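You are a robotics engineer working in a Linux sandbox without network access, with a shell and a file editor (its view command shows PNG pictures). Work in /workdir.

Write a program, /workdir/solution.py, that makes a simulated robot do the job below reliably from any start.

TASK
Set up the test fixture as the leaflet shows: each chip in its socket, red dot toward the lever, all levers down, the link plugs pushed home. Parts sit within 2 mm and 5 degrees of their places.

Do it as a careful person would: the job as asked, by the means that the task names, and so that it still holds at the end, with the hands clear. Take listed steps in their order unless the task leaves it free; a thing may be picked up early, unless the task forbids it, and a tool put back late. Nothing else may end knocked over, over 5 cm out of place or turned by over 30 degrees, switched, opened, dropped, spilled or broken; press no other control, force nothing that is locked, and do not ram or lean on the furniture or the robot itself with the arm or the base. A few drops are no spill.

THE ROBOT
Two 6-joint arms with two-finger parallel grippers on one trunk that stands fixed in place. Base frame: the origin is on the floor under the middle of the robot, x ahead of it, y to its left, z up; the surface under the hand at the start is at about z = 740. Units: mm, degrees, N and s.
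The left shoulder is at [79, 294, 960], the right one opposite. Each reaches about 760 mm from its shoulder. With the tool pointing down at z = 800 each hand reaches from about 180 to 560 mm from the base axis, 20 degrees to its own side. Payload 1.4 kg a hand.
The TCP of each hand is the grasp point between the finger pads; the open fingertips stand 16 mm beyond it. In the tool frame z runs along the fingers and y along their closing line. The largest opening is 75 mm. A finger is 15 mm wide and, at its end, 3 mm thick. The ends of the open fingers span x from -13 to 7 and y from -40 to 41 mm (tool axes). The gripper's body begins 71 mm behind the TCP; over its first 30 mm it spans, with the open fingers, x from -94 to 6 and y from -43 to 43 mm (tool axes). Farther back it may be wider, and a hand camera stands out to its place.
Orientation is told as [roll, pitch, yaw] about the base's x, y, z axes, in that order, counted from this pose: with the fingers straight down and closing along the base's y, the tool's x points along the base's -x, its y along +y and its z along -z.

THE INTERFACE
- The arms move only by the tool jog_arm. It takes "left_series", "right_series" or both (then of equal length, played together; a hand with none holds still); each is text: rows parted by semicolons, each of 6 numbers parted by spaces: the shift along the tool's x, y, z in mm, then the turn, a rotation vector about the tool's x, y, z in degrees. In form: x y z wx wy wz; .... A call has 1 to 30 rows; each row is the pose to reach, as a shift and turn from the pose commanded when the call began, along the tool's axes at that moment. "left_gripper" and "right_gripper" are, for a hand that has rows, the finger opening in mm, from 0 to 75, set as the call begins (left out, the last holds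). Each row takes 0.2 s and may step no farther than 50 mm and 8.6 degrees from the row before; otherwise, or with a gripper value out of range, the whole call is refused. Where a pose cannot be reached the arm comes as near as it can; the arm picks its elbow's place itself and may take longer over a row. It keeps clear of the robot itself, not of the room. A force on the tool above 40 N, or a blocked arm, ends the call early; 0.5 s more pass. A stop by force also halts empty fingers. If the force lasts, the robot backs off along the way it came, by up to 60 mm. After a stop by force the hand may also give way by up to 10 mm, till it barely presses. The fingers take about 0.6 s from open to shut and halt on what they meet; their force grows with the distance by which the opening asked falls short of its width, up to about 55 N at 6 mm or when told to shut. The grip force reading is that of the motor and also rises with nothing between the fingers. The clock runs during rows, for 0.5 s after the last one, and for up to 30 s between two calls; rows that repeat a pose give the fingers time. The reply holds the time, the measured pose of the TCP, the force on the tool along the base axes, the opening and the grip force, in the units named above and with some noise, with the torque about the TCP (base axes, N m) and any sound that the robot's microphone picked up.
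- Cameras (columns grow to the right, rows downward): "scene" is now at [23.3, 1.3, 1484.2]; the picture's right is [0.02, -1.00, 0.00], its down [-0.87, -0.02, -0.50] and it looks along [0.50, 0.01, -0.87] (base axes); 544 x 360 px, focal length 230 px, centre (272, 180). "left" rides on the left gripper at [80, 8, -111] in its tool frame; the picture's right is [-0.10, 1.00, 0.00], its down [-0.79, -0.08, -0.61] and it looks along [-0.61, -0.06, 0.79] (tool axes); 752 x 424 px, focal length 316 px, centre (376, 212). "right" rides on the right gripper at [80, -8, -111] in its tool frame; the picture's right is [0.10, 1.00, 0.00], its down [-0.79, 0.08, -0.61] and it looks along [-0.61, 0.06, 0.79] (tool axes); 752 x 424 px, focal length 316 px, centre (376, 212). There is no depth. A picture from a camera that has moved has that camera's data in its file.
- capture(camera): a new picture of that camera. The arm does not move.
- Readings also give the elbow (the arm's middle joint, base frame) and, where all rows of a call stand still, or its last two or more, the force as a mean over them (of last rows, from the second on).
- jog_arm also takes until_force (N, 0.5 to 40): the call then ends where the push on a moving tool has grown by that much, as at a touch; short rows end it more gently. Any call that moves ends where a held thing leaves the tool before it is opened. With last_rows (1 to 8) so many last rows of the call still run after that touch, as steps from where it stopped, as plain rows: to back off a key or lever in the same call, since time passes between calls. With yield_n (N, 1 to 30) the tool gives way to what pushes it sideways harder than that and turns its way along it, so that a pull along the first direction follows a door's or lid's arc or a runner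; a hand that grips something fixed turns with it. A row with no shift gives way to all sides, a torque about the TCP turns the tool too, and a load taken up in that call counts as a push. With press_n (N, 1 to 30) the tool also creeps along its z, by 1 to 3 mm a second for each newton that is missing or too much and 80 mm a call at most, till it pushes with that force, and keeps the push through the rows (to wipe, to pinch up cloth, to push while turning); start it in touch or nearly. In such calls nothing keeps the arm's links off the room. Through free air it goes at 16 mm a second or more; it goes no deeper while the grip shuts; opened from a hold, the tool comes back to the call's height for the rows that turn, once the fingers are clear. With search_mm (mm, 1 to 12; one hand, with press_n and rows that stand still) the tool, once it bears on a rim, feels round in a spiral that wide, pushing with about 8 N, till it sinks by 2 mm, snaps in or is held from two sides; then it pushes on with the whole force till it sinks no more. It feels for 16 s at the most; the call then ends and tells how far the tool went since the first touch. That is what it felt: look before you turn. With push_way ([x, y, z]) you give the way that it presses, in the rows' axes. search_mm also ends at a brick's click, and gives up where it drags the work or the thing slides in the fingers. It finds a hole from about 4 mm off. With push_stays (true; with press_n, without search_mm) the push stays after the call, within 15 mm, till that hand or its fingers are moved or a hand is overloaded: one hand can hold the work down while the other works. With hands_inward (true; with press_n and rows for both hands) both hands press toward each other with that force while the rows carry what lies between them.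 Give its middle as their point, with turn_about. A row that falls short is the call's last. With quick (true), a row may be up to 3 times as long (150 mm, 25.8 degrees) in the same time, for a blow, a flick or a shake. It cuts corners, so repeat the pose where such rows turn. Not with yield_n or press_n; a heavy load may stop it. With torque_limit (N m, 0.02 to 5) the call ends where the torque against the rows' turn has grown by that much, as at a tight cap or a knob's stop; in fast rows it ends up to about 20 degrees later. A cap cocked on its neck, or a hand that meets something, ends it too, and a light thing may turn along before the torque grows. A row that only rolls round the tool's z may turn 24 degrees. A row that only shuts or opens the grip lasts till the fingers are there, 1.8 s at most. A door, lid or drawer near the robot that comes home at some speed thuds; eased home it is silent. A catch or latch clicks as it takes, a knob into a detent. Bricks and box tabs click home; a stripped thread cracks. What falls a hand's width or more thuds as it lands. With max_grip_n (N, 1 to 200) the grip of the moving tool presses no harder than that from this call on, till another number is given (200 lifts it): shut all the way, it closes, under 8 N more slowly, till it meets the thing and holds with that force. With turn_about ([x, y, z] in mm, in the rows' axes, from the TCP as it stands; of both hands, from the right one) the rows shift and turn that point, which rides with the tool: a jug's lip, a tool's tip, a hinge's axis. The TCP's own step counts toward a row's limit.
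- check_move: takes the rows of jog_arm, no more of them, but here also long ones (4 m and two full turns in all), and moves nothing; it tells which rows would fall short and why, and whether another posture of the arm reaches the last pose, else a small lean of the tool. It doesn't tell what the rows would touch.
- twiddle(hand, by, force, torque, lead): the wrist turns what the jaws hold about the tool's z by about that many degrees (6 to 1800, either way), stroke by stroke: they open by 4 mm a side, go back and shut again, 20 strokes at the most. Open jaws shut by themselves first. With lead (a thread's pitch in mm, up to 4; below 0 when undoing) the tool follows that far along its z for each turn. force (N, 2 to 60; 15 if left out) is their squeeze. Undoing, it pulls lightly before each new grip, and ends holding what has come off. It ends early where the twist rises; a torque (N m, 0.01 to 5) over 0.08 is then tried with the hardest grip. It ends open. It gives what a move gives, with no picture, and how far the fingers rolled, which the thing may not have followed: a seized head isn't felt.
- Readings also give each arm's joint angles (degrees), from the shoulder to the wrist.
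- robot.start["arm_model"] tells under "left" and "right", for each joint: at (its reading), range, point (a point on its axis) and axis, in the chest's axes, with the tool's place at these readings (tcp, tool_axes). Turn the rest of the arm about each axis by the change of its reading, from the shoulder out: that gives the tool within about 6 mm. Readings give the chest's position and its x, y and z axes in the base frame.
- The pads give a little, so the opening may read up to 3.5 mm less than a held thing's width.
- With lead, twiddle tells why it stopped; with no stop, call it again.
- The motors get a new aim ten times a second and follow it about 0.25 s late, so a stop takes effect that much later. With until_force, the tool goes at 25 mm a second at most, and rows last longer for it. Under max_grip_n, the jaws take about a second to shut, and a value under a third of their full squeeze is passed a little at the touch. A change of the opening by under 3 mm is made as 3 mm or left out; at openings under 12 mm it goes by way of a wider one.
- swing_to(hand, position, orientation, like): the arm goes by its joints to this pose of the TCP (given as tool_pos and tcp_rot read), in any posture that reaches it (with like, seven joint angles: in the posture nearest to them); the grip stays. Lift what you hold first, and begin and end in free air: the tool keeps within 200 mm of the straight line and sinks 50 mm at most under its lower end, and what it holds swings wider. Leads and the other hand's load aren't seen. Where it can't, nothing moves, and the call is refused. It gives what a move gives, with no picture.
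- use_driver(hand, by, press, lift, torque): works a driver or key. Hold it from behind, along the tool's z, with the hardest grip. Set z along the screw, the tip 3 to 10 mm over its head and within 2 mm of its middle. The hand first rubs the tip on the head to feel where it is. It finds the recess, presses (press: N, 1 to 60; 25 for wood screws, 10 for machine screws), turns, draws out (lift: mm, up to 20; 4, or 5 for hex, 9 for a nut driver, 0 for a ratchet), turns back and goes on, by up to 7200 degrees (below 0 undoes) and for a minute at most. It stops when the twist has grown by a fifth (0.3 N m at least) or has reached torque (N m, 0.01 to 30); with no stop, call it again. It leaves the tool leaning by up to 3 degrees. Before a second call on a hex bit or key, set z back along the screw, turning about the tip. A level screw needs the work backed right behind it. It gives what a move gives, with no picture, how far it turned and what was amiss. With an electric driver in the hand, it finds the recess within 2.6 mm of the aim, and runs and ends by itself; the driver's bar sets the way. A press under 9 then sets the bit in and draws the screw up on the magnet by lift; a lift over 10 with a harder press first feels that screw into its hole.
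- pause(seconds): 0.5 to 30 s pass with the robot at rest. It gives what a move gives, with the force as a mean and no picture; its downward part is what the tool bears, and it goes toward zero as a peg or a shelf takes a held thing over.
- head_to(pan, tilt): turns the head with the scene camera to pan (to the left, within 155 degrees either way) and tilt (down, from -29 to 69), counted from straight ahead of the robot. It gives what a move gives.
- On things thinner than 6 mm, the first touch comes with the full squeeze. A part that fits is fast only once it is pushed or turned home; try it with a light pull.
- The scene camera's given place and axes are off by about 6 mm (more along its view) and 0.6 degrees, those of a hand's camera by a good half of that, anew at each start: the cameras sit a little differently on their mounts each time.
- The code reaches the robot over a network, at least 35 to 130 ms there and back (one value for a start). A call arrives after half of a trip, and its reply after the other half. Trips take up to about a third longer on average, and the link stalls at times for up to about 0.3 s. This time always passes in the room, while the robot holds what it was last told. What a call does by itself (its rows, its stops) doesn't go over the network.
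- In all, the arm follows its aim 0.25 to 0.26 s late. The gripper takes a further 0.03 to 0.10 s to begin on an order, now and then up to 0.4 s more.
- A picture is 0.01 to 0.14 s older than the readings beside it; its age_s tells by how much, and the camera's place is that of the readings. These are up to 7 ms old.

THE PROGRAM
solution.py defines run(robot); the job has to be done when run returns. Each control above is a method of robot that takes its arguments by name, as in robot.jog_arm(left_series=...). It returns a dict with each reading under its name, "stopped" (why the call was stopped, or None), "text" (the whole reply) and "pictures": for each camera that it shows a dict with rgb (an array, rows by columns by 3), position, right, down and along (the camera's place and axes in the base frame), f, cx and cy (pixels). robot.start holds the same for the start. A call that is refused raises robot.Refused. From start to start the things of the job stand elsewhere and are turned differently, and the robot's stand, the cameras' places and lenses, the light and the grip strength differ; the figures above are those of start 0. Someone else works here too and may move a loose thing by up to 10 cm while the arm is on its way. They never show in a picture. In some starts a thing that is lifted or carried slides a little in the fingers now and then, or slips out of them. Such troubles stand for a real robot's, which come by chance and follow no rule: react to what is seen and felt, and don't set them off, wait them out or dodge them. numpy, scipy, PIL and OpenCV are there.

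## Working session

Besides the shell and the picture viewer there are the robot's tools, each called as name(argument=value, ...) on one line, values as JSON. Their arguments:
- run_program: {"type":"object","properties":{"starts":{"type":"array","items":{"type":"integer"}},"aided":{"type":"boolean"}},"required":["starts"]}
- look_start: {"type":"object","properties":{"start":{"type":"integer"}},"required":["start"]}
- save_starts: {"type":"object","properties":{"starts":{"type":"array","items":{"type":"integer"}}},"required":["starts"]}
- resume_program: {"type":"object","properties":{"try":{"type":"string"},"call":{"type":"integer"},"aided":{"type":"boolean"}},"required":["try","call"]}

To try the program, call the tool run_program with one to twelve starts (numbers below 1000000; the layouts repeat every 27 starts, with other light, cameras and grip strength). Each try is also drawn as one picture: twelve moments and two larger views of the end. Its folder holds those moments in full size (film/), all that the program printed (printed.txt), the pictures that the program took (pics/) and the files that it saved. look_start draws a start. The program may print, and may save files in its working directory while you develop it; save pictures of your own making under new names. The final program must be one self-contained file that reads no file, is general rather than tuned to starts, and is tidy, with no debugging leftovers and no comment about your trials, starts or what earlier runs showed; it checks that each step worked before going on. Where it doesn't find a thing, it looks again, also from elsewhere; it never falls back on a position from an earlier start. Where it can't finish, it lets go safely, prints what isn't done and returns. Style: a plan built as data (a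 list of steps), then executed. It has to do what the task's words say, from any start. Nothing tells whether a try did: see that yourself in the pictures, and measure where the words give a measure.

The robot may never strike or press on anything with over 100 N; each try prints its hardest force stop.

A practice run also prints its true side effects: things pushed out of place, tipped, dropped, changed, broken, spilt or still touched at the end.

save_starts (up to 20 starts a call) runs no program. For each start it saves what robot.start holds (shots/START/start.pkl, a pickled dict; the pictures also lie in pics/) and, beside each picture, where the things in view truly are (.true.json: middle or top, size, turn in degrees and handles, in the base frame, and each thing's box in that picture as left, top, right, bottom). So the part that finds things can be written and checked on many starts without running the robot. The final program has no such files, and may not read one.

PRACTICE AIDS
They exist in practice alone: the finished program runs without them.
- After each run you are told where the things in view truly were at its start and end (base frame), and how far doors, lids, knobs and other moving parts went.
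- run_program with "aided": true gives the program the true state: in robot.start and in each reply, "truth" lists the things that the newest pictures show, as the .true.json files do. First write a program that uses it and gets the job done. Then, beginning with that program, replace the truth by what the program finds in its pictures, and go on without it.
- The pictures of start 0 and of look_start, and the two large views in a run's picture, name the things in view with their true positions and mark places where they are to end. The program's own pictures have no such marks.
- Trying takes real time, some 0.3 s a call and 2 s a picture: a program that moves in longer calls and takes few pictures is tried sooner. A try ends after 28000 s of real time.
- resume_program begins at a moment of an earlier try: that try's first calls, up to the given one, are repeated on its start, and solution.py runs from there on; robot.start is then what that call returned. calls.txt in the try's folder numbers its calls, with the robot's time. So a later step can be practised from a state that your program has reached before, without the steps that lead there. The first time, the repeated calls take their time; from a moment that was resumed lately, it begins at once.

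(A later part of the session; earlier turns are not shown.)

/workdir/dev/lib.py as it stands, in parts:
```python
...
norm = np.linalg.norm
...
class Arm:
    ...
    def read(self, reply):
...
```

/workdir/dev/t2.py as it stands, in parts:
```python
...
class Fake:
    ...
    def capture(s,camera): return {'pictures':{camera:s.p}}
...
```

```bash
cd /workdir && python3 - <<'E'
import json,glob,numpy as np
calls={int(l.split()[0]):l.split() for l in open('runs/036_start312/calls.txt')}
pics=sorted(glob.glob('runs/036_start312/pics/*.json'),key=lambda p:int(p.split('/')[-1].split('_')[0]))[3:]
caps=[n for n in calls if calls[n][3]=='capture']
for c,p in zip(caps,pics):
    if c>640:
        j=json.load(open(p)); print(c,calls[c][1],p.split('/')[-1][:-5],np.round(j['position']).astype(int).tolist(),end=' | ')
E
```

```text
642 957.0 695_right [324, -236, 896] | 644 958.7 697_right [318, -236, 886] | 646 960.3 699_right [317, -236, 881] | 648 962.0 701_right [316, -236, 879] | 650 963.6 703_right [314, -237, 874] | 652 965.3 705_right [314, -238, 874] | 657 972.7 711_right [316, -236, 919] | 660 981.0 714_right [659, -360, 949] | 663 993.4 717_right [669, -472, 908] | 666 1001.0 720_right [593, -389, 807] | 668 1002.6 722_right [593, -394, 792] | 673 1011.0 727_right [591, -390, 792] | 676 1023.9 731_right [381, 36, 805] | 681 1031.9 736_right [382, 39, 810] | 692 1057.9 747_right [394, -371, 968] | 694 1061.2 749_right [428, -356, 967] | 696 1065.8 751_right [287, -359, 968] | 698 1071.2 753_right [442, -498, 968] | 700 1076.7 755_right [431, -221, 967] | 702 1083.2 758_right [579, -347, 971] | 705 1092.0 761_right [292, -509, 969] | 707 1097.3 763_right [291, -230, 969] | 709 1103.8 765_right [585, -506, 965] | 711 1109.3 767_right [578, -208, 969] | 713 1113.8 769_right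 [435, -71, 970] | 715 1120.3 771_right [306, -91, 968] | 718 1129.2 774_right [565, -79, 959] | 722 1145.7 779_right [441, 73, 974] | 724 1149.2 781_right [301, 66, 970] | 729 1166.0 786_left [299, 216, 908] | 731 1172.2 788_left [268, 146, 910] | 733 1175.7 790_left [312, 168, 920] | 735 1177.4 792_left [312, 167, 904] | 740 1185.2 797_left [311, 166, 911] | 743 1196.1 800_left [418, -148, 820] | 745 1198.0 802_left [416, -148, 809] | 758 1236.8 816_right [444, -149, 903] | 760 1239.3 818_right [444, -148, 879] | 769 1253.5 827_right [442, -148, 899] | 771 1258.9 829_right [594, -268, 886] | 774 1270.2 833_right [601, -378, 948] | 778 1280.6 837_right [542, -280, 833] | 780 1282.4 839_right [541, -283, 817] | 786 1292.3 845_right [542, -286, 820] | 789 1303.3 848_right [333, 52, 828] | 794 1311.3 853_right [333, 54, 827] | 800 1327.9 859_left [364, 188, 921] | 802 1329.5 861_left [365, 186, 907] | 804 1331.1 863_left [366, 183, 907] | 809 1338.9 869_left [366, 183, 914] | 812 1349.6 872_left [414, -97, 819] | 814 1351.5 874_left [413, -97, 806] | 824 1377.4 884_right [445, -98, 902] | 826 1379.8 886_right [444, -99, 882] | 835 1394.0 895_right [446, -98, 904] | 838 1399.1 898_right [526, -258, 878] | 840 1404.2 900_right [545, -356, 885] | 842 1408.0 902_right [552, -412, 832] | 844 1409.8 905_right [552, -412, 829] | 846 1411.5 907_right [553, -410, 829] | 848 1413.2 909_right [552, -410, 829] | 860 1437.3 921_right [501, -264, 861] | 862 1439.1 923_right [508, -258, 854] | 866 1446.3 927_right [505, -257, 846] | 869 1454.4 930_right [253, -250, 855] | 874 1462.5 935_right [254, -254, 858] | 878 1470.2 939_right [303, -256, 968] | 880 1476.5 941_right [291, -232, 969] | 882 1481.8 943_right [285, -358, 968] | 884 1487.8 946_right [430, -222, 966] | 886 1494.8 948_right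 [428, -355, 964] | 888 1501.4 950_right [307, -93, 969] | 890 1506.8 952_right [422, -65, 963] | 892 1514.7 954_right [581, -211, 970] | 895 1525.0 957_right [294, -509, 967] | 898 1535.0 960_right [579, -346, 971] | 900 1540.5 962_right [441, -498, 968] | 903 1551.5 965_right [565, -75, 951] | 907 1567.5 970_right [300, 66, 973] | 909 1572.6 972_right [442, 74, 972] | 912 1581.8 975_right [585, -508, 970] | 918 1600.1 981_left [572, 142, 979] | 921 1609.7 984_left [278, 308, 972] | 923 1615.5 986_left [420, 304, 969] | 925 1624.1 988_left [570, 298, 978] | 927 1630.9 990_left [379, -144, 980] | 929 1637.5 992_left [364, -112, 978] | 934 1654.5 998_right [313, -305, 967] | 936 1661.2 1000_right [443, -162, 970] | 938 1667.0 1002_right [450, -49, 916] | 941 1675.6 1005_right [518, -115, 933] | 946 1692.2 1010_left [421, 1, 869] | 948 1694.2 1012_left [424, 6, 852] | 954 1704.1 1018_left [424, 9, 853] | 956 1710.7 1020_left [314, -112, 829] | 961 1718.4 1025_left [310, -115, 830] | 967 1735.9 1031_right [351, -243, 924] | 969 1737.8 1034_right [352, -238, 908] | 974 1746.1 1039_right [353, -237, 915] | 977 1757.1 1042_right [418, -249, 814] | 979 1759.1 1044_right [417, -252, 800] | 986 1776.1 1051_right [444, -252, 902] | 988 1778.5 1053_right [445, -252, 881] | 996 1791.5 1061_right [444, -251, 901] | 998 1795.9 1063_right [353, -297, 901] | 1000 1802.3 1065_right [339, -376, 898] | 1002 1805.1 1067_right [318, -384, 896] | 1004 1806.9 1069_right [317, -386, 883] | 1006 1808.5 1071_right [319, -385, 880] | 1010 1815.5 1075_right [317, -384, 886] | 1012 1819.8 1077_right [334, -400, 893] | 1017 1827.9 1082_right [335, -400, 895] | 1020 1839.8 1086_right [341, -311, 922] | 1022 1841.5 1088_right [340, -313, 907] | 1026 1847.9 1092_right [341, -315, 913] | 1029 1860.3 1095_right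 [415, 6, 818] | 1031 1862.4 1097_right [414, 7, 802] | 1038 1879.6 1104_right [429, 2, 883] | 1040 1882.0 1106_right [432, 1, 863] | 1052 1901.7 1118_right [430, 1, 881] | 
```

```bash
cd /workdir && sed -n '836,880p' runs/036_start312/calls.txt | tr '\n' '|'; echo; sed -n '660,695p' runs/036_start312/calls.txt | tr '\n' '|'; python3 - <<'E'
import cv2,numpy as np
def m(names,out):
    ims=[]
    for n in names:
        im=cv2.imread(f'runs/036_start312/pics/{n}.png'); im=cv2.resize(im,(501,283)); cv2.putText(im,n,(5,18),0,.6,(0,255,255),2); ims.append(im)
    while len(ims)%3: ims.append(np.zeros_like(ims[0]))
    cv2.imwrite(out,np.vstack([np.hstack(ims[i:i+3]) for i in range(0,len(ims),3)]))
m(['898_right','900_right','902_right','905_right','907_right','909_right','921_right','923_right','927_right','930_right','935_right','939_right'],'v/a312.png')
m(['722_right','727_right','731_right','736_right','781_right','786_left','998_right','1000_right','1002_right','1005_right','1010_left','1018_left'],'v/b312.png')
E
```

```text
836 1395.8 s jog_arm|837 1399.0 s jog_arm|838 1399.1 s capture|839 1404.1 s jog_arm|840 1404.2 s capture|841 1407.9 s jog_arm|842 1408.0 s capture|843 1409.6 s jog_arm|844 1409.8 s capture|845 1411.4 s jog_arm|846 1411.5 s capture|847 1413.1 s jog_arm|848 1413.2 s capture|849 1414.9 s jog_arm|850 1417.5 s jog_arm|851 1419.0 s jog_arm|852 1420.4 s jog_arm|853 1421.8 s jog_arm|854 1424.9 s jog_arm|855 1426.7 s jog_arm|856 1428.6 s jog_arm|857 1431.5 s jog_arm|858 1432.3 s swing_to|859 1437.2 s jog_arm|860 1437.3 s capture|861 1438.9 s jog_arm|862 1439.1 s capture|863 1441.5 s jog_arm|864 1444.1 s jog_arm|865 1446.2 s jog_arm|866 1446.3 s capture|867 1452.8 s jog_arm|868 1454.3 s jog_arm|869 1454.4 s capture|870 1456.4 s jog_arm|871 1458.1 s jog_arm|872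 1460.1 s jog_arm|873 1462.4 s jog_arm|874 1462.5 s capture|875 1464.5 s jog_arm|876 1466.4 s jog_arm|877 1470.1 s jog_arm|878 1470.2 s capture|879 1476.3 s jog_arm|880 1476.5 s capture|
660 981.0 s capture|661 987.2 s jog_arm|662 993.3 s jog_arm|663 993.4 s capture|664 998.4 s jog_arm|665 1000.8 s jog_arm|666 1001.0 s capture|667 1002.5 s jog_arm|668 1002.6 s capture|669 1004.6 s jog_arm|670 1006.2 s jog_arm|671 1008.9 s jog_arm|672 1010.9 s jog_arm|673 1011.0 s capture|674 1018.0 s jog_arm|675 1023.8 s jog_arm|676 1023.9 s capture|677 1025.7 s jog_arm|678 1027.6 s jog_arm|679 1029.5 s jog_arm|680 1031.7 s jog_arm|681 1031.9 s capture|682 1033.8 s jog_arm|683 1035.7 s jog_arm|684 1037.2 s jog_arm|685 1041.8 s jog_arm|686 1043.6 s jog_arm|687 1045.5 s jog_arm|688 1048.2 s jog_arm|689 1049.1 s swing_to|690 1054.9 s jog_arm|691 1057.8 s jog_arm|692 1057.9 s capture|693 1061.1 s jog_arm|694 1061.2 s capture|695 1065.7 s jog_arm|
```

View /workdir/v/a312.png

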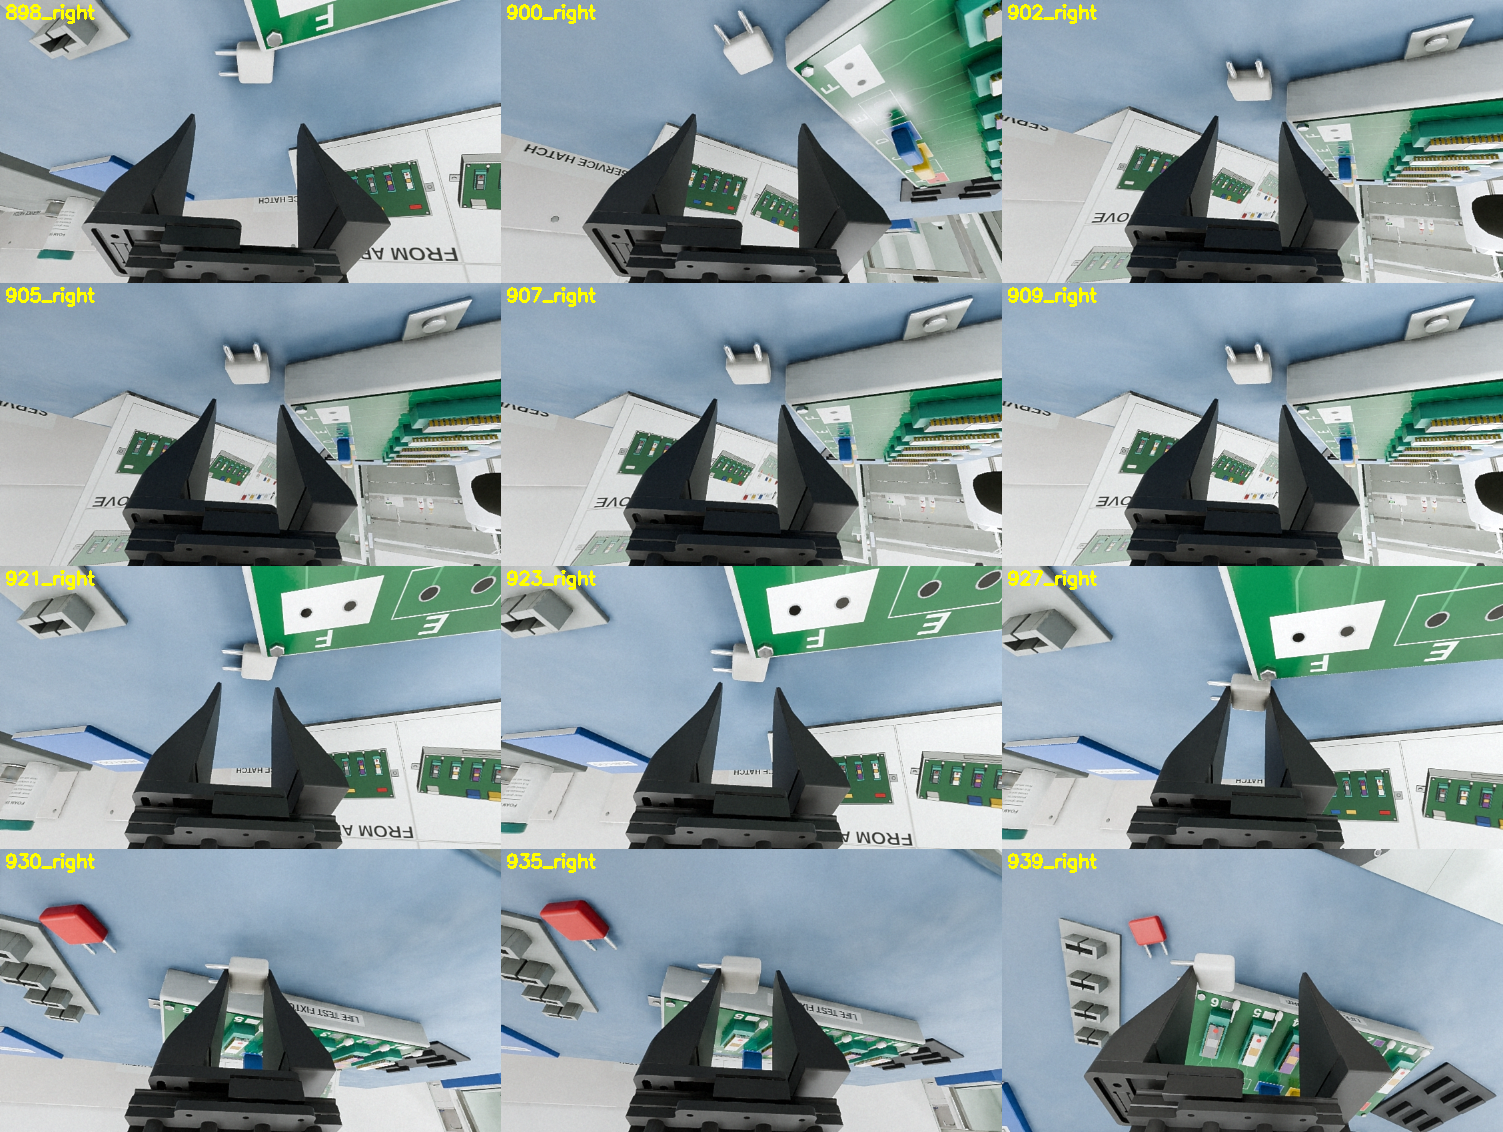

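View /workdir/v/b312.png

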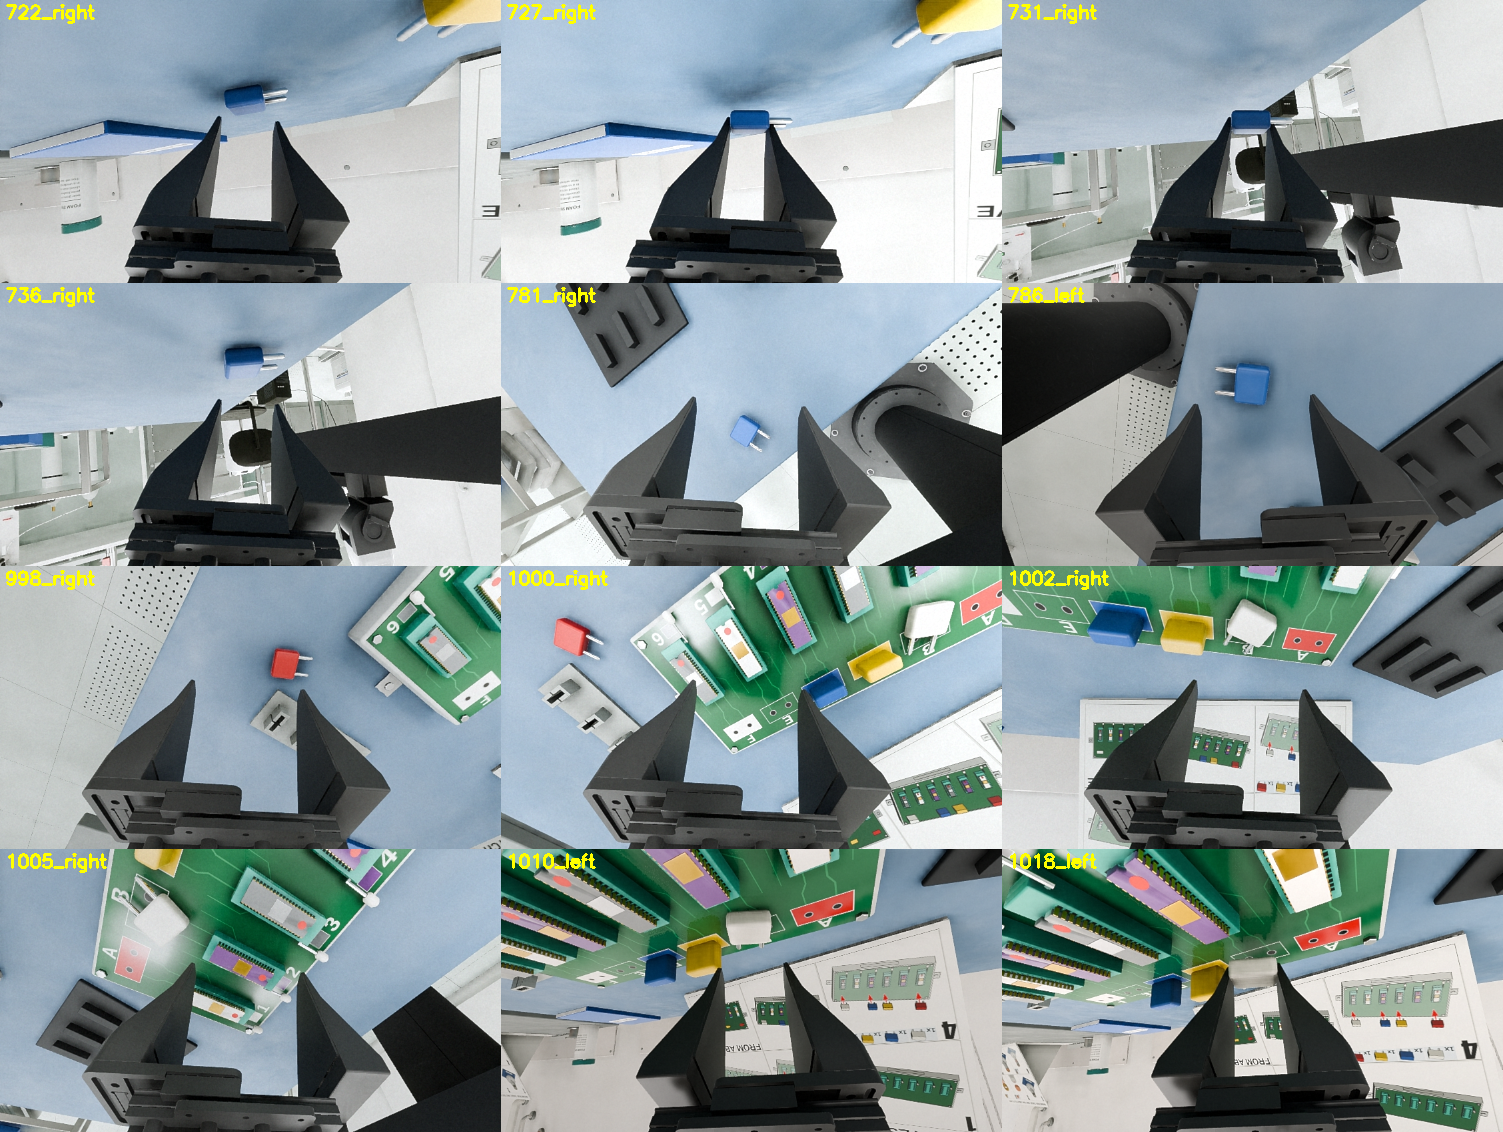

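```bash
cd /workdir && cat > solution.py <<'E'
from PIL import Image
def run(robot):
    print(robot.start['text'])
    Image.fromarray(robot.capture(camera='right')['pictures']['right']['rgb']).save('before.png')
    r = robot.jog_arm(right_series='; '.join(['0 0 0 0 0 0'] * 6), right_gripper=0., max_grip_n=14)
    print(r['text'])
    Image.fromarray(robot.capture(camera='right')['pictures']['right']['rgb']).save('after.png')
E
sed -n '/^class Plug/,$p' src/37_things.py
```

```text
class Plug:
    upset, board_level = False, BOARD + 12
    kind, bounds, width = 'plug', ((-6.5, -15, -PIN_LENGTH), (6.5, 15, PLUG_TALL)), PLUG_WIDE
    flat, levels = LYING, (TABLE + PLUG_THICK / 2,)
    stock, likely = dict.fromkeys(PLUG_LOOKS, 1), (-40, -250, TABLE - BOARD)
    hover, squeeze, care, turn_doubt = 16, 40, 1.2, .5
    clutter, widest_grip, widest_on_board = 24, 45, 75
    grasps, grasp_costs, openings, final = plug_grasps()

    def __init__(self, colour, X):
        self.colour, self.pose, self.shape = colour, X, plug_shape(colour)
        self.home, self.set_downs, self.inspected = None, 0, False

    @staticmethod
    def masks(rgb):
        r, g, b = np.moveaxis(rgb, -1, 0)
        return {'red': (r > 1.5 * g) & (r > 1.5 * b) & (r > 70),
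                'yellow': (r > 1.24 * b) & (g > 1.14 * b) & (r > g) & (r < 1.45 * g) & (r > 115),
                'blue': (b > 1.7 * r) & (b > 1.3 * g) & (b > 60),
                'white': (np.minimum(r, b) > .88 * np.maximum(r, b)) & (g < 1.12 * r) & (r > 140)}

    @classmethod
    def spot(cls, view, colours, height):
        """The plugs of these colours that a view shows resting at about that height."""
        places, rgb, clear = from_above(view, height + 1.5)
        masks, found, tries = cls.masks(rgb), [], grid((6, 3), (6, 3), (177, 6))
        for colour in colours:
            mask, shape, fits = (masks[colour] & clear).astype(np.float32), plug_shape(colour), []
            for cell in peaks(cv2.blur(mask, (11, 11)) - 1.5 * cv2.blur(mask, (35, 35)), .25, 4):
                poses = shift(*places[cell][:2], height) @ pose(tries * [1, 1, 0], tries * [0, 0, 1]) @ cls.flat
                scores = np.zeros(len(poses))
                for yaw in np.arange(-165, 180, 30):
                    some = abs(tries[:, 2] - yaw) <= 15
                    eye = (inv(level(*places[cell], yaw) @ cls.flat) @ view.camera)[:3, 3]
                    scores[some] = match(view, shape(eye), poses[some], 1.5)
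                for _ in range(3):
                    X = poses[scores.argmax()]
                    scores[abs(wrap(tries[:, 2] - tries[scores.argmax(), 2])) < 40] = -99
                    fit = Fit([view], shape, X, (6, 6, 3, 3, 3, 6), X @ inv(cls.flat), reaches=(5, 4, 3, 2))
                    inner = view.colour(carry(fit.pose, patch((-3, 3), (-9, 0, 9), 13)))
                    if inner is not None and cls.masks(inner)[colour]:
                        fits.append(fit)
            best = max(fits, key=lambda fit: fit.share * fit.count, default=None)
            if best: note(cls.__name__, colour, best.share, best.count, (best.pose @ inv(cls.flat))[:3, 3], heading(best.pose @ inv(cls.flat)))  #dev
            if best and best.convinces(.68, 40):
                found.append(cls(colour, best.pose))
        return found


class PlugOnEdge(Plug):
    upset, flat, levels = True, spin(0, 90) @ LYING, (TABLE + PLUG_WIDE / 2,)


class PlugOnHead(Plug):
    upset, flat, levels = True, spin(1, 90) @ PlugOnEdge.flat, (TABLE + PLUG_TALL / 2,)


UPSET_KINDS = {Chip: [UpturnedChip], Plug: [PlugOnEdge, PlugOnHead]}       # how else a thing that fell may rest


def lying(thing):
    """The thing's frame that is level while it lies flat."""
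    return thing.pose @ inv(thing.flat)
```

resume_program(try="036_start312", call=853)

```text
start 312: the program ran to its end; ended at 1425 s after 3 calls; force stops 1, the hardest at 88 N; side effects: tb link white is still touched; picture: runs/037_start312/film.png
truly, at the start (base frame, mm): white chip middle [601.0, 167.0, 755.0], turned -106.0 degrees; purple chip middle [537.0, 235.0, 755.0], turned 74.0 degrees; grey chip middle [588.0, 121.0, 755.0], turned -106.0 degrees; purple chip middle [511.0, 143.0, 755.0], turned -106.0 degrees; white chip middle [524.0, 189.0, 755.0], turned 74.0 degrees; grey chip middle [614.0, 213.0, 755.0], turned -106.0 degrees; red link plug middle [397.0, -337.0, 746.0], turned -63.0 degrees; yellow link plug middle [678.0, -332.0, 746.0], turned -113.0 degrees; blue link plug middle [734.0, -424.0, 746.0], turned -10.0 degrees; white link plug middle [616.0, -299.0, 746.0], turned 163.0 degrees; plug holder middle [490.0, -400.0, 751.0], turned -90.0 degrees; socket six lever middle [454.0, -231.0, 801.0], turned to 0.0 degrees (shut 90.0, open 0.0); socket five lever middle [454.0, -181.0, 801.0], turned to 0.0 degrees (shut 90.0, open 0.0); socket four lever middle [454.0, -131.0, 801.0], turned to 0.0 degrees (shut 90.0, open 0.0); chip rest middle [563.0, 178.0, 748.0], turned -106.0 degrees
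truly, at the end (base frame, mm): white chip middle [485.0, -194.0, 785.0], turned -90.0 degrees; purple chip middle [484.0, -145.0, 785.0], turned -90.0 degrees; grey chip middle [484.0, -95.0, 785.0], turned -90.0 degrees; purple chip middle [484.0, -44.0, 785.0], turned -90.0 degrees; white chip middle [484.0, 5.0, 785.0], turned -90.0 degrees; grey chip middle [485.0, -245.0, 785.0], turned -90.0 degrees; red link plug middle [397.0, -337.0, 746.0], turned -63.0 degrees; yellow link plug middle [565.0, -95.0, 779.0], turned 90.0 degrees; blue link plug middle [565.0, -145.0, 779.0], turned 90.0 degrees; white link plug middle [627.0, -292.0, 746.0], turned 164.0 degrees; plug holder middle [490.0, -400.0, 751.0], turned -90.0 degrees; socket three lever middle [434.0, -81.0, 781.0], turned to 90.0 degrees (shut 90.0, open 0.0); leaflet middle [819.0, -69.0, 873.0], turned -80.0 degrees; socket two lever middle [434.0, -31.0, 781.0], turned to 90.0 degrees (shut 90.0, open 0.0); socket one lever middle [434.0, 19.0, 781.0], turned to 90.0 degrees (shut 90.0, open 0.0); log book middle [825.0, -615.0, 746.0], turned -87.0 degrees
truly, parts that move: socket six lever turns from 90 (shut) to 0 (open) degrees: 0 at the start, 0 to 90 on the way, 90 at the end; socket five lever turns from 90 (shut) to 0 (open) degrees: 0 at the start, 0 to 90 on the way, 90 at the end; socket four lever turns from 90 (shut) to 0 (open) degrees: 0 at the start, 0 to 90 on the way, 90 at the end; socket three lever turns from 90 (shut) to 0 (open) degrees: 0 at the start, 0 to 90 on the way, 90 at the end; socket two lever turns from 90 (shut) to 0 (open) degrees: 0 at the start, 0 to 90 on the way, 90 at the end; socket one lever turns from 90 (shut) to 0 (open) degrees: 0 at the start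, 0 to 90 on the way, 90 at the end
time: 1421.8
left_tool_pos: [300.1, 412.1, 1018.5]
left_tcp_rot: [0.0, -15.2, 25.0]
left_ft_force: [0.2, -0.3, -0.7]
left_ft_torque: [-0.01, 0.01, -0.02]
left_grip_width: 42.0
left_gripper_force: 0.0
left_joint angles: [-25.0, -5.3, 0.0, 100.2, 70.0, 90.0, 0.0]
left_elbow: [55.9, 298.0, 1223.1]
right_tool_pos: [615.7, -295.2, 780.3]
right_tcp_rot: [2.5, -40.1, 56.9]
right_ft_force: [-9.0, -7.2, 32.8]
right_ft_torque: [0.43, 1.01, 0.27]
right_grip_width: 45.8
right_gripper_force: 3.5
right_joint angles: [-6.6, 64.8, 0.0, 54.2, 43.0, 53.5, -58.4]
right_elbow: [317.2, -330.0, 1072.0]
right joints allow a turn about the tool's z of: [180.0, -50.0]
chest position: [-1.1, 0.1, 960.1]
chest axes: [[1.0, 0.0, 0.0009], [0.0, 1.0, -0.0001], [-0.0009, 0.0001, 1.0]]
head pan, tilt: [-0.1, 55.9]
stops so far: 1
time: 1425.3
left_tool_pos: [300.5, 411.9, 1018.5]
left_tcp_rot: [0.0, -15.2, 25.0]
left_ft_force: [0.2, 0.1, 0.2]
left_mean force: [0.13, -0.01, 0.14]
left_ft_torque: [0.03, 0.01, 0.01]
left_grip_width: 42.0
left_gripper_force: 0.1
left_joint angles: [-25.0, -5.3, 0.0, 100.2, 69.9, 90.0, 0.0]
left_elbow: [55.9, 298.0, 1223.1]
right_tool_pos: [627.6, -287.9, 771.3]
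right_tcp_rot: [-1.5, -42.4, 61.4]
right_ft_force: [-5.1, 0.8, 1.8]
right_mean force: [-11.91, -6.82, 31.93]
right_ft_torque: [0.04, -0.09, -0.02]
right_grip_width: 19.1
right_gripper_force: 0.2
right_joint angles: [-6.1, 66.0, 0.0, 54.9, 38.1, 52.2, -59.6]
right_elbow: [320.0, -328.1, 1066.9]
right joints allow a turn about the tool's z of: [180.0, -50.0]
chest position: [-0.0, -0.1, 960.2]
chest axes: [[1.0, 0.0, 0.0001], [0.0, 1.0, 0.0], [-0.0001, 0.0, 1.0]]
head pan, tilt: [-0.1, 55.9]
stops so far: 2, the hardest at 88 N
stopped in row 1 (right hand): the force on the tool passed its limit at 88 N (the readings are from after the stop); the commanded pose is now the measured one
```

```bash
cd /workdir && python3 build.py final && md5sum solution.py; ls runs/037_start312; sed -n '/^def plug_grasps/,/^class Plug/p' src/37_things.py; cat src/80_plugs.py; sed -n 1,67p src/20_kinematics.py
```

```text
built 1954 lines
782b56a6b0a7ef0e36a846336253765a  solution.py
after.png
before.png
calls.txt
film
film.png
pics
printed.txt
solution.py
def plug_grasps():
    """Across the plug's width, also askew or, to gain reach, scantily; or along it with one finger between
    the pins. Only one is final: with any other the hand could not hold the plug upright over its jack."""
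    rows = []
    for pitch in (30, 22, 12, 0, -12, -22, -30, -36, -41, -46):
        for yaw in (0, 14, -14, 28, -28, 90, 102, 78):
            along = yaw > 45
            opening = {0: 41, 14: 45, 28: 48}.get(abs(yaw), 38)
            for flip in (0, 180) if pitch < -20 or not along else ():
                for lean, scant in ((0, 0), (12, 0), (-12, 0)) + ((0, 1), (8, 1), (-8, 1)) * (pitch < -20 and not along):
                    final = pitch == 30 and yaw == flip == lean == 0
                    G = (spin(2, yaw + flip) @ shift(4 * final - 6 * scant) @ pointing(pitch, 0, lean)
                         @ shift(*-(np.array([3, 0, 14]) if along else PAD)))
                    lowest = min(carry(G, patch((-5.3, 6), (5.5 - opening / 2, opening / 2 - 5.5), TIP[2])), key=lambda tip: tip[2])
                    G = raised(G, (.5 if lean else 2 + along) - PLUG_THICK / 2 - lowest[2])
                    cost = (.04 * abs(abs(yaw) - 90 * along) + 2.5 * (along + scant) + .15 * abs(lean) + (pitch / 40) ** 2
                            + 2 * bool(along and lean and lowest[0] < 0))
                    rows.append((inv(LYING) @ G, cost, opening, final))
    return map(np.array, zip(*rows))


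class Plug:
# ---------------------------------------------------------------- plugs
# A hand that holds a plug upright has its camera level with the board and the jack out of sight,
# so the pins feel for their holes. The wrist is too weak at that tilt to push the plug home.

PIN_TIPS = shift(z=-PIN_LENGTH)


def jack_of(bench, station):
    return bench.fixture @ shift(JACK_X, STATIONS[station])


def pins_depth(arm, jack):
    """How far the tips of the held plug's pins are below the board's top."""
    return -(inv(jack) @ arm.pose @ arm.hold @ PIN_TIPS)[2, 3]


def bear_down(arm, X, force, rub=np.zeros((0, 3))):
    """Press on the held plug, whose pins' tips are at X."""
    arm.lean(X @ inv(arm.hold @ PIN_TIPS), np.array([0, 0, -force]), carry(arm.hold, [(0, 0, -8)])[0], 4, rub @ X[:3, :3].T)


def spiral(first, last):
    radii = np.arange(first, last, .15)
    return radii[:, None] * np.c_[np.cos(6 * radii), .7 * np.sin(6 * radii), 0 * radii]


def plug_gap(bench, arm, plug, G):
    """How far a plug that stands in its jack is from home, seen from over the grasp G; None if it is not there."""
    jack = jack_of(bench, plug.home)
    for rise in (28, 45, 70):
        bench.travel(arm, bench.above(arm, G, rise), 42)
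        view = bench.look(arm)
        fit = max((Fit([view], unhidden(bench, plug, X), X, (.3, .8, 2, 1, 1.5, 1), X @ PIN_TIPS, reaches=(2.5, 2, 2))
                   for X in (raised(jack, gap) for gap in np.arange(0, 13, 1.5))), key=lambda fit: fit.share * fit.count)
        note('  gap', fit.share, fit.count, parts(inv(jack) @ fit.pose), view.placed)  #dev
        if view.placed and fit.share > .6 and fit.count > 25:
            plug.pose = fit.pose
            return (inv(jack) @ fit.pose)[2, 3]
    return None


def push_home(bench, plug):
    """Take a plug that stands in its jack with a steep hand, and bear on it harder and harder till it snaps."""
    options = [(arm, jack_of(bench, plug.home) @ shift(z=17) @ pointing(pitch) @ shift(*-PAD), abs(pitch + 20) / 6)
               for arm in bench.arms for pitch in range(-20, -41, -5)]
    arm, G, _ = min(options, key=lambda option: strain(*option[:2]) + option[2] + option[0].parked)
    gap, snapped = plug_gap(bench, arm, plug, G), False
    for strongest in (28, 32, 36, 36):
        if gap is None:
            return snapped
        with suppress(Trouble):
            arm.glide(raised(G, gap), 5)
            bench.look(arm)
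            arm.settle(raised(G, gap), within=1, tries=3)
            arm.grip(0, 200, 6)
            for force in range(12, strongest + 1, 4):
                arm.lean(G, np.array([0, 0, -force]), PAD, 2)
                note('  push', force, parts(inv(G) @ arm.pose), arm.force, arm.heard, arm.opening)  #dev
                if 'snap' in arm.heard:
                    snapped = True
                    arm.lean(G, np.array([0, 0, -min(force + 10, 34)]), PAD, 3)
                    break
        let_off(bench, arm, 42)
        gap = plug_gap(bench, arm, plug, G)
        if gap is not None and gap < .8:
            return True
    return snapped


def insert_plug(bench, arm, station):
    """Rub the pins over the board in a widening spiral till they sink into their holes, let go and push."""
    plug, jack = arm.load, jack_of(bench, station)
    aim = jack @ shift(1.5)
    bench.travel(arm, raised(aim, 16) @ inv(arm.hold @ PIN_TIPS))
    check_hold(bench, arm, bench.look(arm))
    arm.glide(raised(aim, 3) @ inv(arm.hold @ PIN_TIPS), 5)
    check_hold(bench, arm, bench.look(arm))
    note('  hover', parts(inv(jack) @ arm.pose @ arm.hold @ PIN_TIPS))  #dev
    for radius in (1, 2.8, 4.6, 6.4):
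        bear_down(arm, aim, 6, spiral(radius, radius + 1.8))
        note('  rubbed', parts(inv(jack) @ arm.pose @ arm.hold @ PIN_TIPS), arm.force)  #dev
        if pins_depth(arm, jack) > 4.2:
            bear_down(arm, raised(jack, -8), 8)
            break
    arm.relax(3)
    note('  relaxed', parts(inv(jack) @ arm.pose @ arm.hold @ PIN_TIPS), arm.force)  #dev
    if pins_depth(arm, jack) < 4.5:
        arm.glide(raised(arm.pose, 18), 4)
        return False
    let_go(bench, arm, 42)
    plug.pose, plug.home = raised(jack, 7), station
    if not push_home(bench, plug):
        bench.lose(plug)
        raise Trouble(f'the {plug.colour} plug is not home in its jack')
    return True


def put_plug(bench, station, colour):
    bring(bench, Plug, colour, jack_of(bench, station), lambda arm: insert_plug(bench, arm, station))


# ---------------------------------------------------------------- kinematics of one arm

SIDES = {'left': -1., 'right': 1.}
UPPER, FORE, BEND = 264., np.hypot(60, 245), np.arctan2(60, 245)
LOWEST = np.array([-140, -80, 19, -83, 8, -113.])
HIGHEST = np.array([165, 112, 168, 83, 172, 113.])
HAND_BALLS = np.array([(-35, 0, -71, 82), (70, 0, -118, 49), (-9, 0, 8, 44)])      # middles (tool frame) and radii


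def link_frames(s, q):
    """Frames of the six joints and of the TCP; s is the arm's entry in SIDES."""
    frames = [shift(60, -300 * s, 960) @ spin(2, s * q[..., 0])]
    for place, axis, angle in (((20, 0, 0), 1, q[..., 1]), ((0, 0, 264), 1, q[..., 2]), ((-60, 0, 245), 1, q[..., 3]),
                               ((0, 0, 74), 0, s * (q[..., 4] - 90)), ((0, 0, 0), 2, s * q[..., 5])):
        frames.append(frames[-1] @ shift(*place) @ spin(axis, angle))
    return frames + [frames[-1] @ shift(44, 0, 166.25)]


def forward(s, q):
    return link_frames(s, q)[-1]


def backward(s, G):
    """Joint angles for TCP pose(s); beyond reach the elbow angle falls below its limit."""
    R = G[..., :3, :3]
    wrist = G[..., :3, 3] - 44 * R[..., 0] - 166.25 * R[..., 2] - [60, -300 * s, 960]
    azimuth = np.arctan2(wrist[..., 1], wrist[..., 0])
    A = spin(2, -np.degrees(azimuth))[..., :3, :3] @ R
    pitch = np.arctan2(A[..., 0, 2], A[..., 2, 2]) % (2 * np.pi)
    across = A[..., 0, :] * np.cos(pitch)[..., None] - A[..., 2, :] * np.sin(pitch)[..., None]
    out = np.hypot(wrist[..., 0], wrist[..., 1]) - 20 - 74 * np.sin(pitch)
    up = wrist[..., 2] - 74 * np.cos(pitch)
    bend = np.arccos(np.clip((out ** 2 + up ** 2 - UPPER ** 2 - FORE ** 2) / (2 * UPPER * FORE), -1, 1))
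    lean = np.arctan2(out, up) - np.arctan2(FORE * np.sin(bend), UPPER + FORE * np.cos(bend))
    return np.degrees(np.stack([s * azimuth, lean, bend + BEND, pitch - lean - bend - BEND,
                                np.arccos(np.clip(s * A[..., 1, 2], -1, 1)),
                                s * np.arctan2(-across[..., 1], across[..., 0])], -1))


def gravity_torques(s, q):
    """Torque (N m) of the arm's own weight about each joint."""
    frames = link_frames(s, q)
    axes = [s * frames[0][..., :3, 2], frames[1][..., :3, 1], frames[2][..., :3, 1], frames[3][..., :3, 1],
            s * frames[4][..., :3, 0], s * frames[5][..., :3, 2]]
    links = ((0, (0, 0, 0)), (1.47, (0, 0, 132)), (.98, (-50, 0, 120)), (.47, (0, 0, 50)), (.4, (0, 0, 10)),
             (.7, (0, 0, 70)))
    torques, mass, moment = [], 0, 0
    for frame, axis, (kg, middle) in list(zip(frames, axes, links))[::-1]:
        mass, moment = mass + kg, moment + kg * (frame @ np.r_[middle, 1])[..., :3]
        lever = moment - mass * frame[..., :3, 3]
        torques.append(9.81e-3 * (axis[..., 1] * lever[..., 0] - axis[..., 0] * lever[..., 1]))
    return np.stack(torques[::-1], -1)


def body_room(q):
    """Millimetres between the hand and the robot's own shoulder post, or the beam that carries it."""
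    x, y, z = np.moveaxis(carry(forward(SIDES['left'], q), HAND_BALLS[:, :3]), -1, 0)
    beam = norm(np.maximum([x - 159, abs(y) - 437, abs(z - 838)], 0), axis=0)
    post = norm(np.maximum([np.hypot(x - 60, y - 300) - 54, abs(z - 920) - 80], 0), axis=0)
    return (np.minimum(beam, post) - HAND_BALLS[:, 3]).min(-1)


def joint_room(q):
    """Degrees left to the nearest joint limit, or about as many to the robot's body."""
    return np.minimum(np.minimum(q - LOWEST, HIGHEST - q).min(-1), body_room(q) / 2)
```

```bash
cd /workdir && python3 - <<'E'
import cv2,numpy as np
a=cv2.imread('runs/037_start312/before.png'); b=cv2.imread('runs/037_start312/after.png')
cv2.imwrite('v/c312.png',np.hstack([a,b]))
E
python3 - <<'E'
import glob,re,numpy as np
rows=[]
for f in sorted(glob.glob('/workdir/runs/0[23]*_start*/out.txt')):
    L=open(f).read().splitlines()
    for i,l in enumerate(L):
        if 'gripped' in l:
            p=[x for x in L[max(0,i-2):i] if 'settled' in x]
            if p:
                v=[float(x) for x in re.findall(r'-?\d+\.?\d*',p[-1].split('[')[2])]
                rows.append((np.linalg.norm(v[:3]),v[2],f.split('/')[3],p[-1],l))
rows.sort(key=lambda r:-r[0])
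print(len(rows),np.percentile([r[0] for r in rows],[50,90,99]))
for r in rows[:25]: print('%.1f'%r[0],*r[2:])
E
```

```text
1233 [0.81277303 1.6932738  8.40535256]
23.0 023_start79 [141]   settled 3 [ -5.32  -0.18 -22.33   0.57   1.73  -2.64] [143]   gripped 0.4
10.6 030_start95 [452]   settled 3 [ -0.99   1.98 -10.33   0.53   0.09   0.38] [454]   gripped 0.0 9
10.1 030_start95 [646]   settled 3 [-5.43  1.84 -8.32  0.13  0.67 -0.02] [648]   gripped 0.5 9
10.1 030_start95 [683]   settled 3 [-6.56  1.09 -7.6  -0.91  2.93 -0.7 ] [685]   gripped 0.0 73
9.8 030_start95 [668]   settled 3 [-1.22  0.45 -9.69 -0.11 -0.26  0.23] [670]   gripped 0.0 9
9.5 030_start95 [479]   settled 3 [-0.59  0.63 -9.49 -0.31  0.07  0.3 ] [481]   gripped 0.0 73
9.4 030_start101 [131]   settled 3 [-7.34  3.79 -4.48  0.42  2.77 -0.24] [133]   gripped 15.1 9
9.1 030_start95 [430]   settled 3 [-3.23  0.1  -8.5  -0.31  0.69  0.03] [432]   gripped 0.0 9
9.0 030_start95 [535]   settled 3 [-6.29  2.48 -6.01  0.57  3.96 -0.65] [537]   gripped 4.7 80
8.9 030_start98 [393]   settled 3 [ 0.96 -0.39 -8.79 -0.27 -0.31 -0.5 ] [395]   gripped 0.0 9
8.7 030_start95 [358]   settled 3 [-2.53  0.58 -8.32  0.06  0.06 -0.4 ] [360]   gripped 0.0 9
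8.6 030_start95 [700]   settled 3 [-0.36  0.54 -8.58  0.27 -0.43  0.08] [702]   gripped 0.0 9
8.4 030_start95 [734]   settled 3 [-0.67 -0.47 -8.37 -0.32 -0.02 -0.03] [736]   gripped 0.0 9
8.4 030_start98 [414]   settled 3 [-0.5  -1.23 -8.29  0.47  0.14 -0.3 ] [416]   gripped 0.0 9
8.4 030_start95 [274]   settled 3 [-1.41 -0.32 -8.23 -0.05 -0.26 -0.08] [276]   gripped 0.0 9
8.3 030_start98 [351]   settled 3 [ 0.44 -0.39 -8.31 -0.24 -0.3  -0.27] [353]   gripped 0.0 9
8.3 030_start98 [310]   settled 3 [-0.02 -0.69 -8.26  0.9   0.28 -0.3 ] [312]   gripped 0.0 9
8.3 030_start98 [372]   settled 3 [-0.73 -1.15 -8.17  0.21  0.37 -0.09] [374]   gripped 0.0 9
8.2 030_start98 [290]   settled 3 [ 0.55  0.6  -8.15  0.92  0.03 -0.21] [292]   gripped 0.0 9
7.9 030_start95 [496]   settled 3 [-0.52  0.73 -7.88  0.07 -0.07  0.12] [498]   gripped 0.0 9
7.9 030_start95 [319]   settled 3 [-1.01 -0.15 -7.82  0.14 -0.25 -0.11] [321]   gripped 0.0 9
7.6 030_start95 [408]   settled 3 [-1.97  0.62 -7.34 -0.41  0.28  0.09] [410]   gripped 0.0 73
7.4 030_start98 [453]   settled 3 [-0.09 -1.34 -7.29  0.08 -0.   -0.09] [455]   gripped 0.0 49
7.3 030_start95 [149]   settled 3 [-0.64  0.84 -7.2  -0.48 -0.02 -0.09] [151]   gripped 0.0 73
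7.2 030_start95 [511]   settled 3 [-1.18  1.09 -7.04 -0.49  0.09  0.06] [513]   gripped 0.0 73
```

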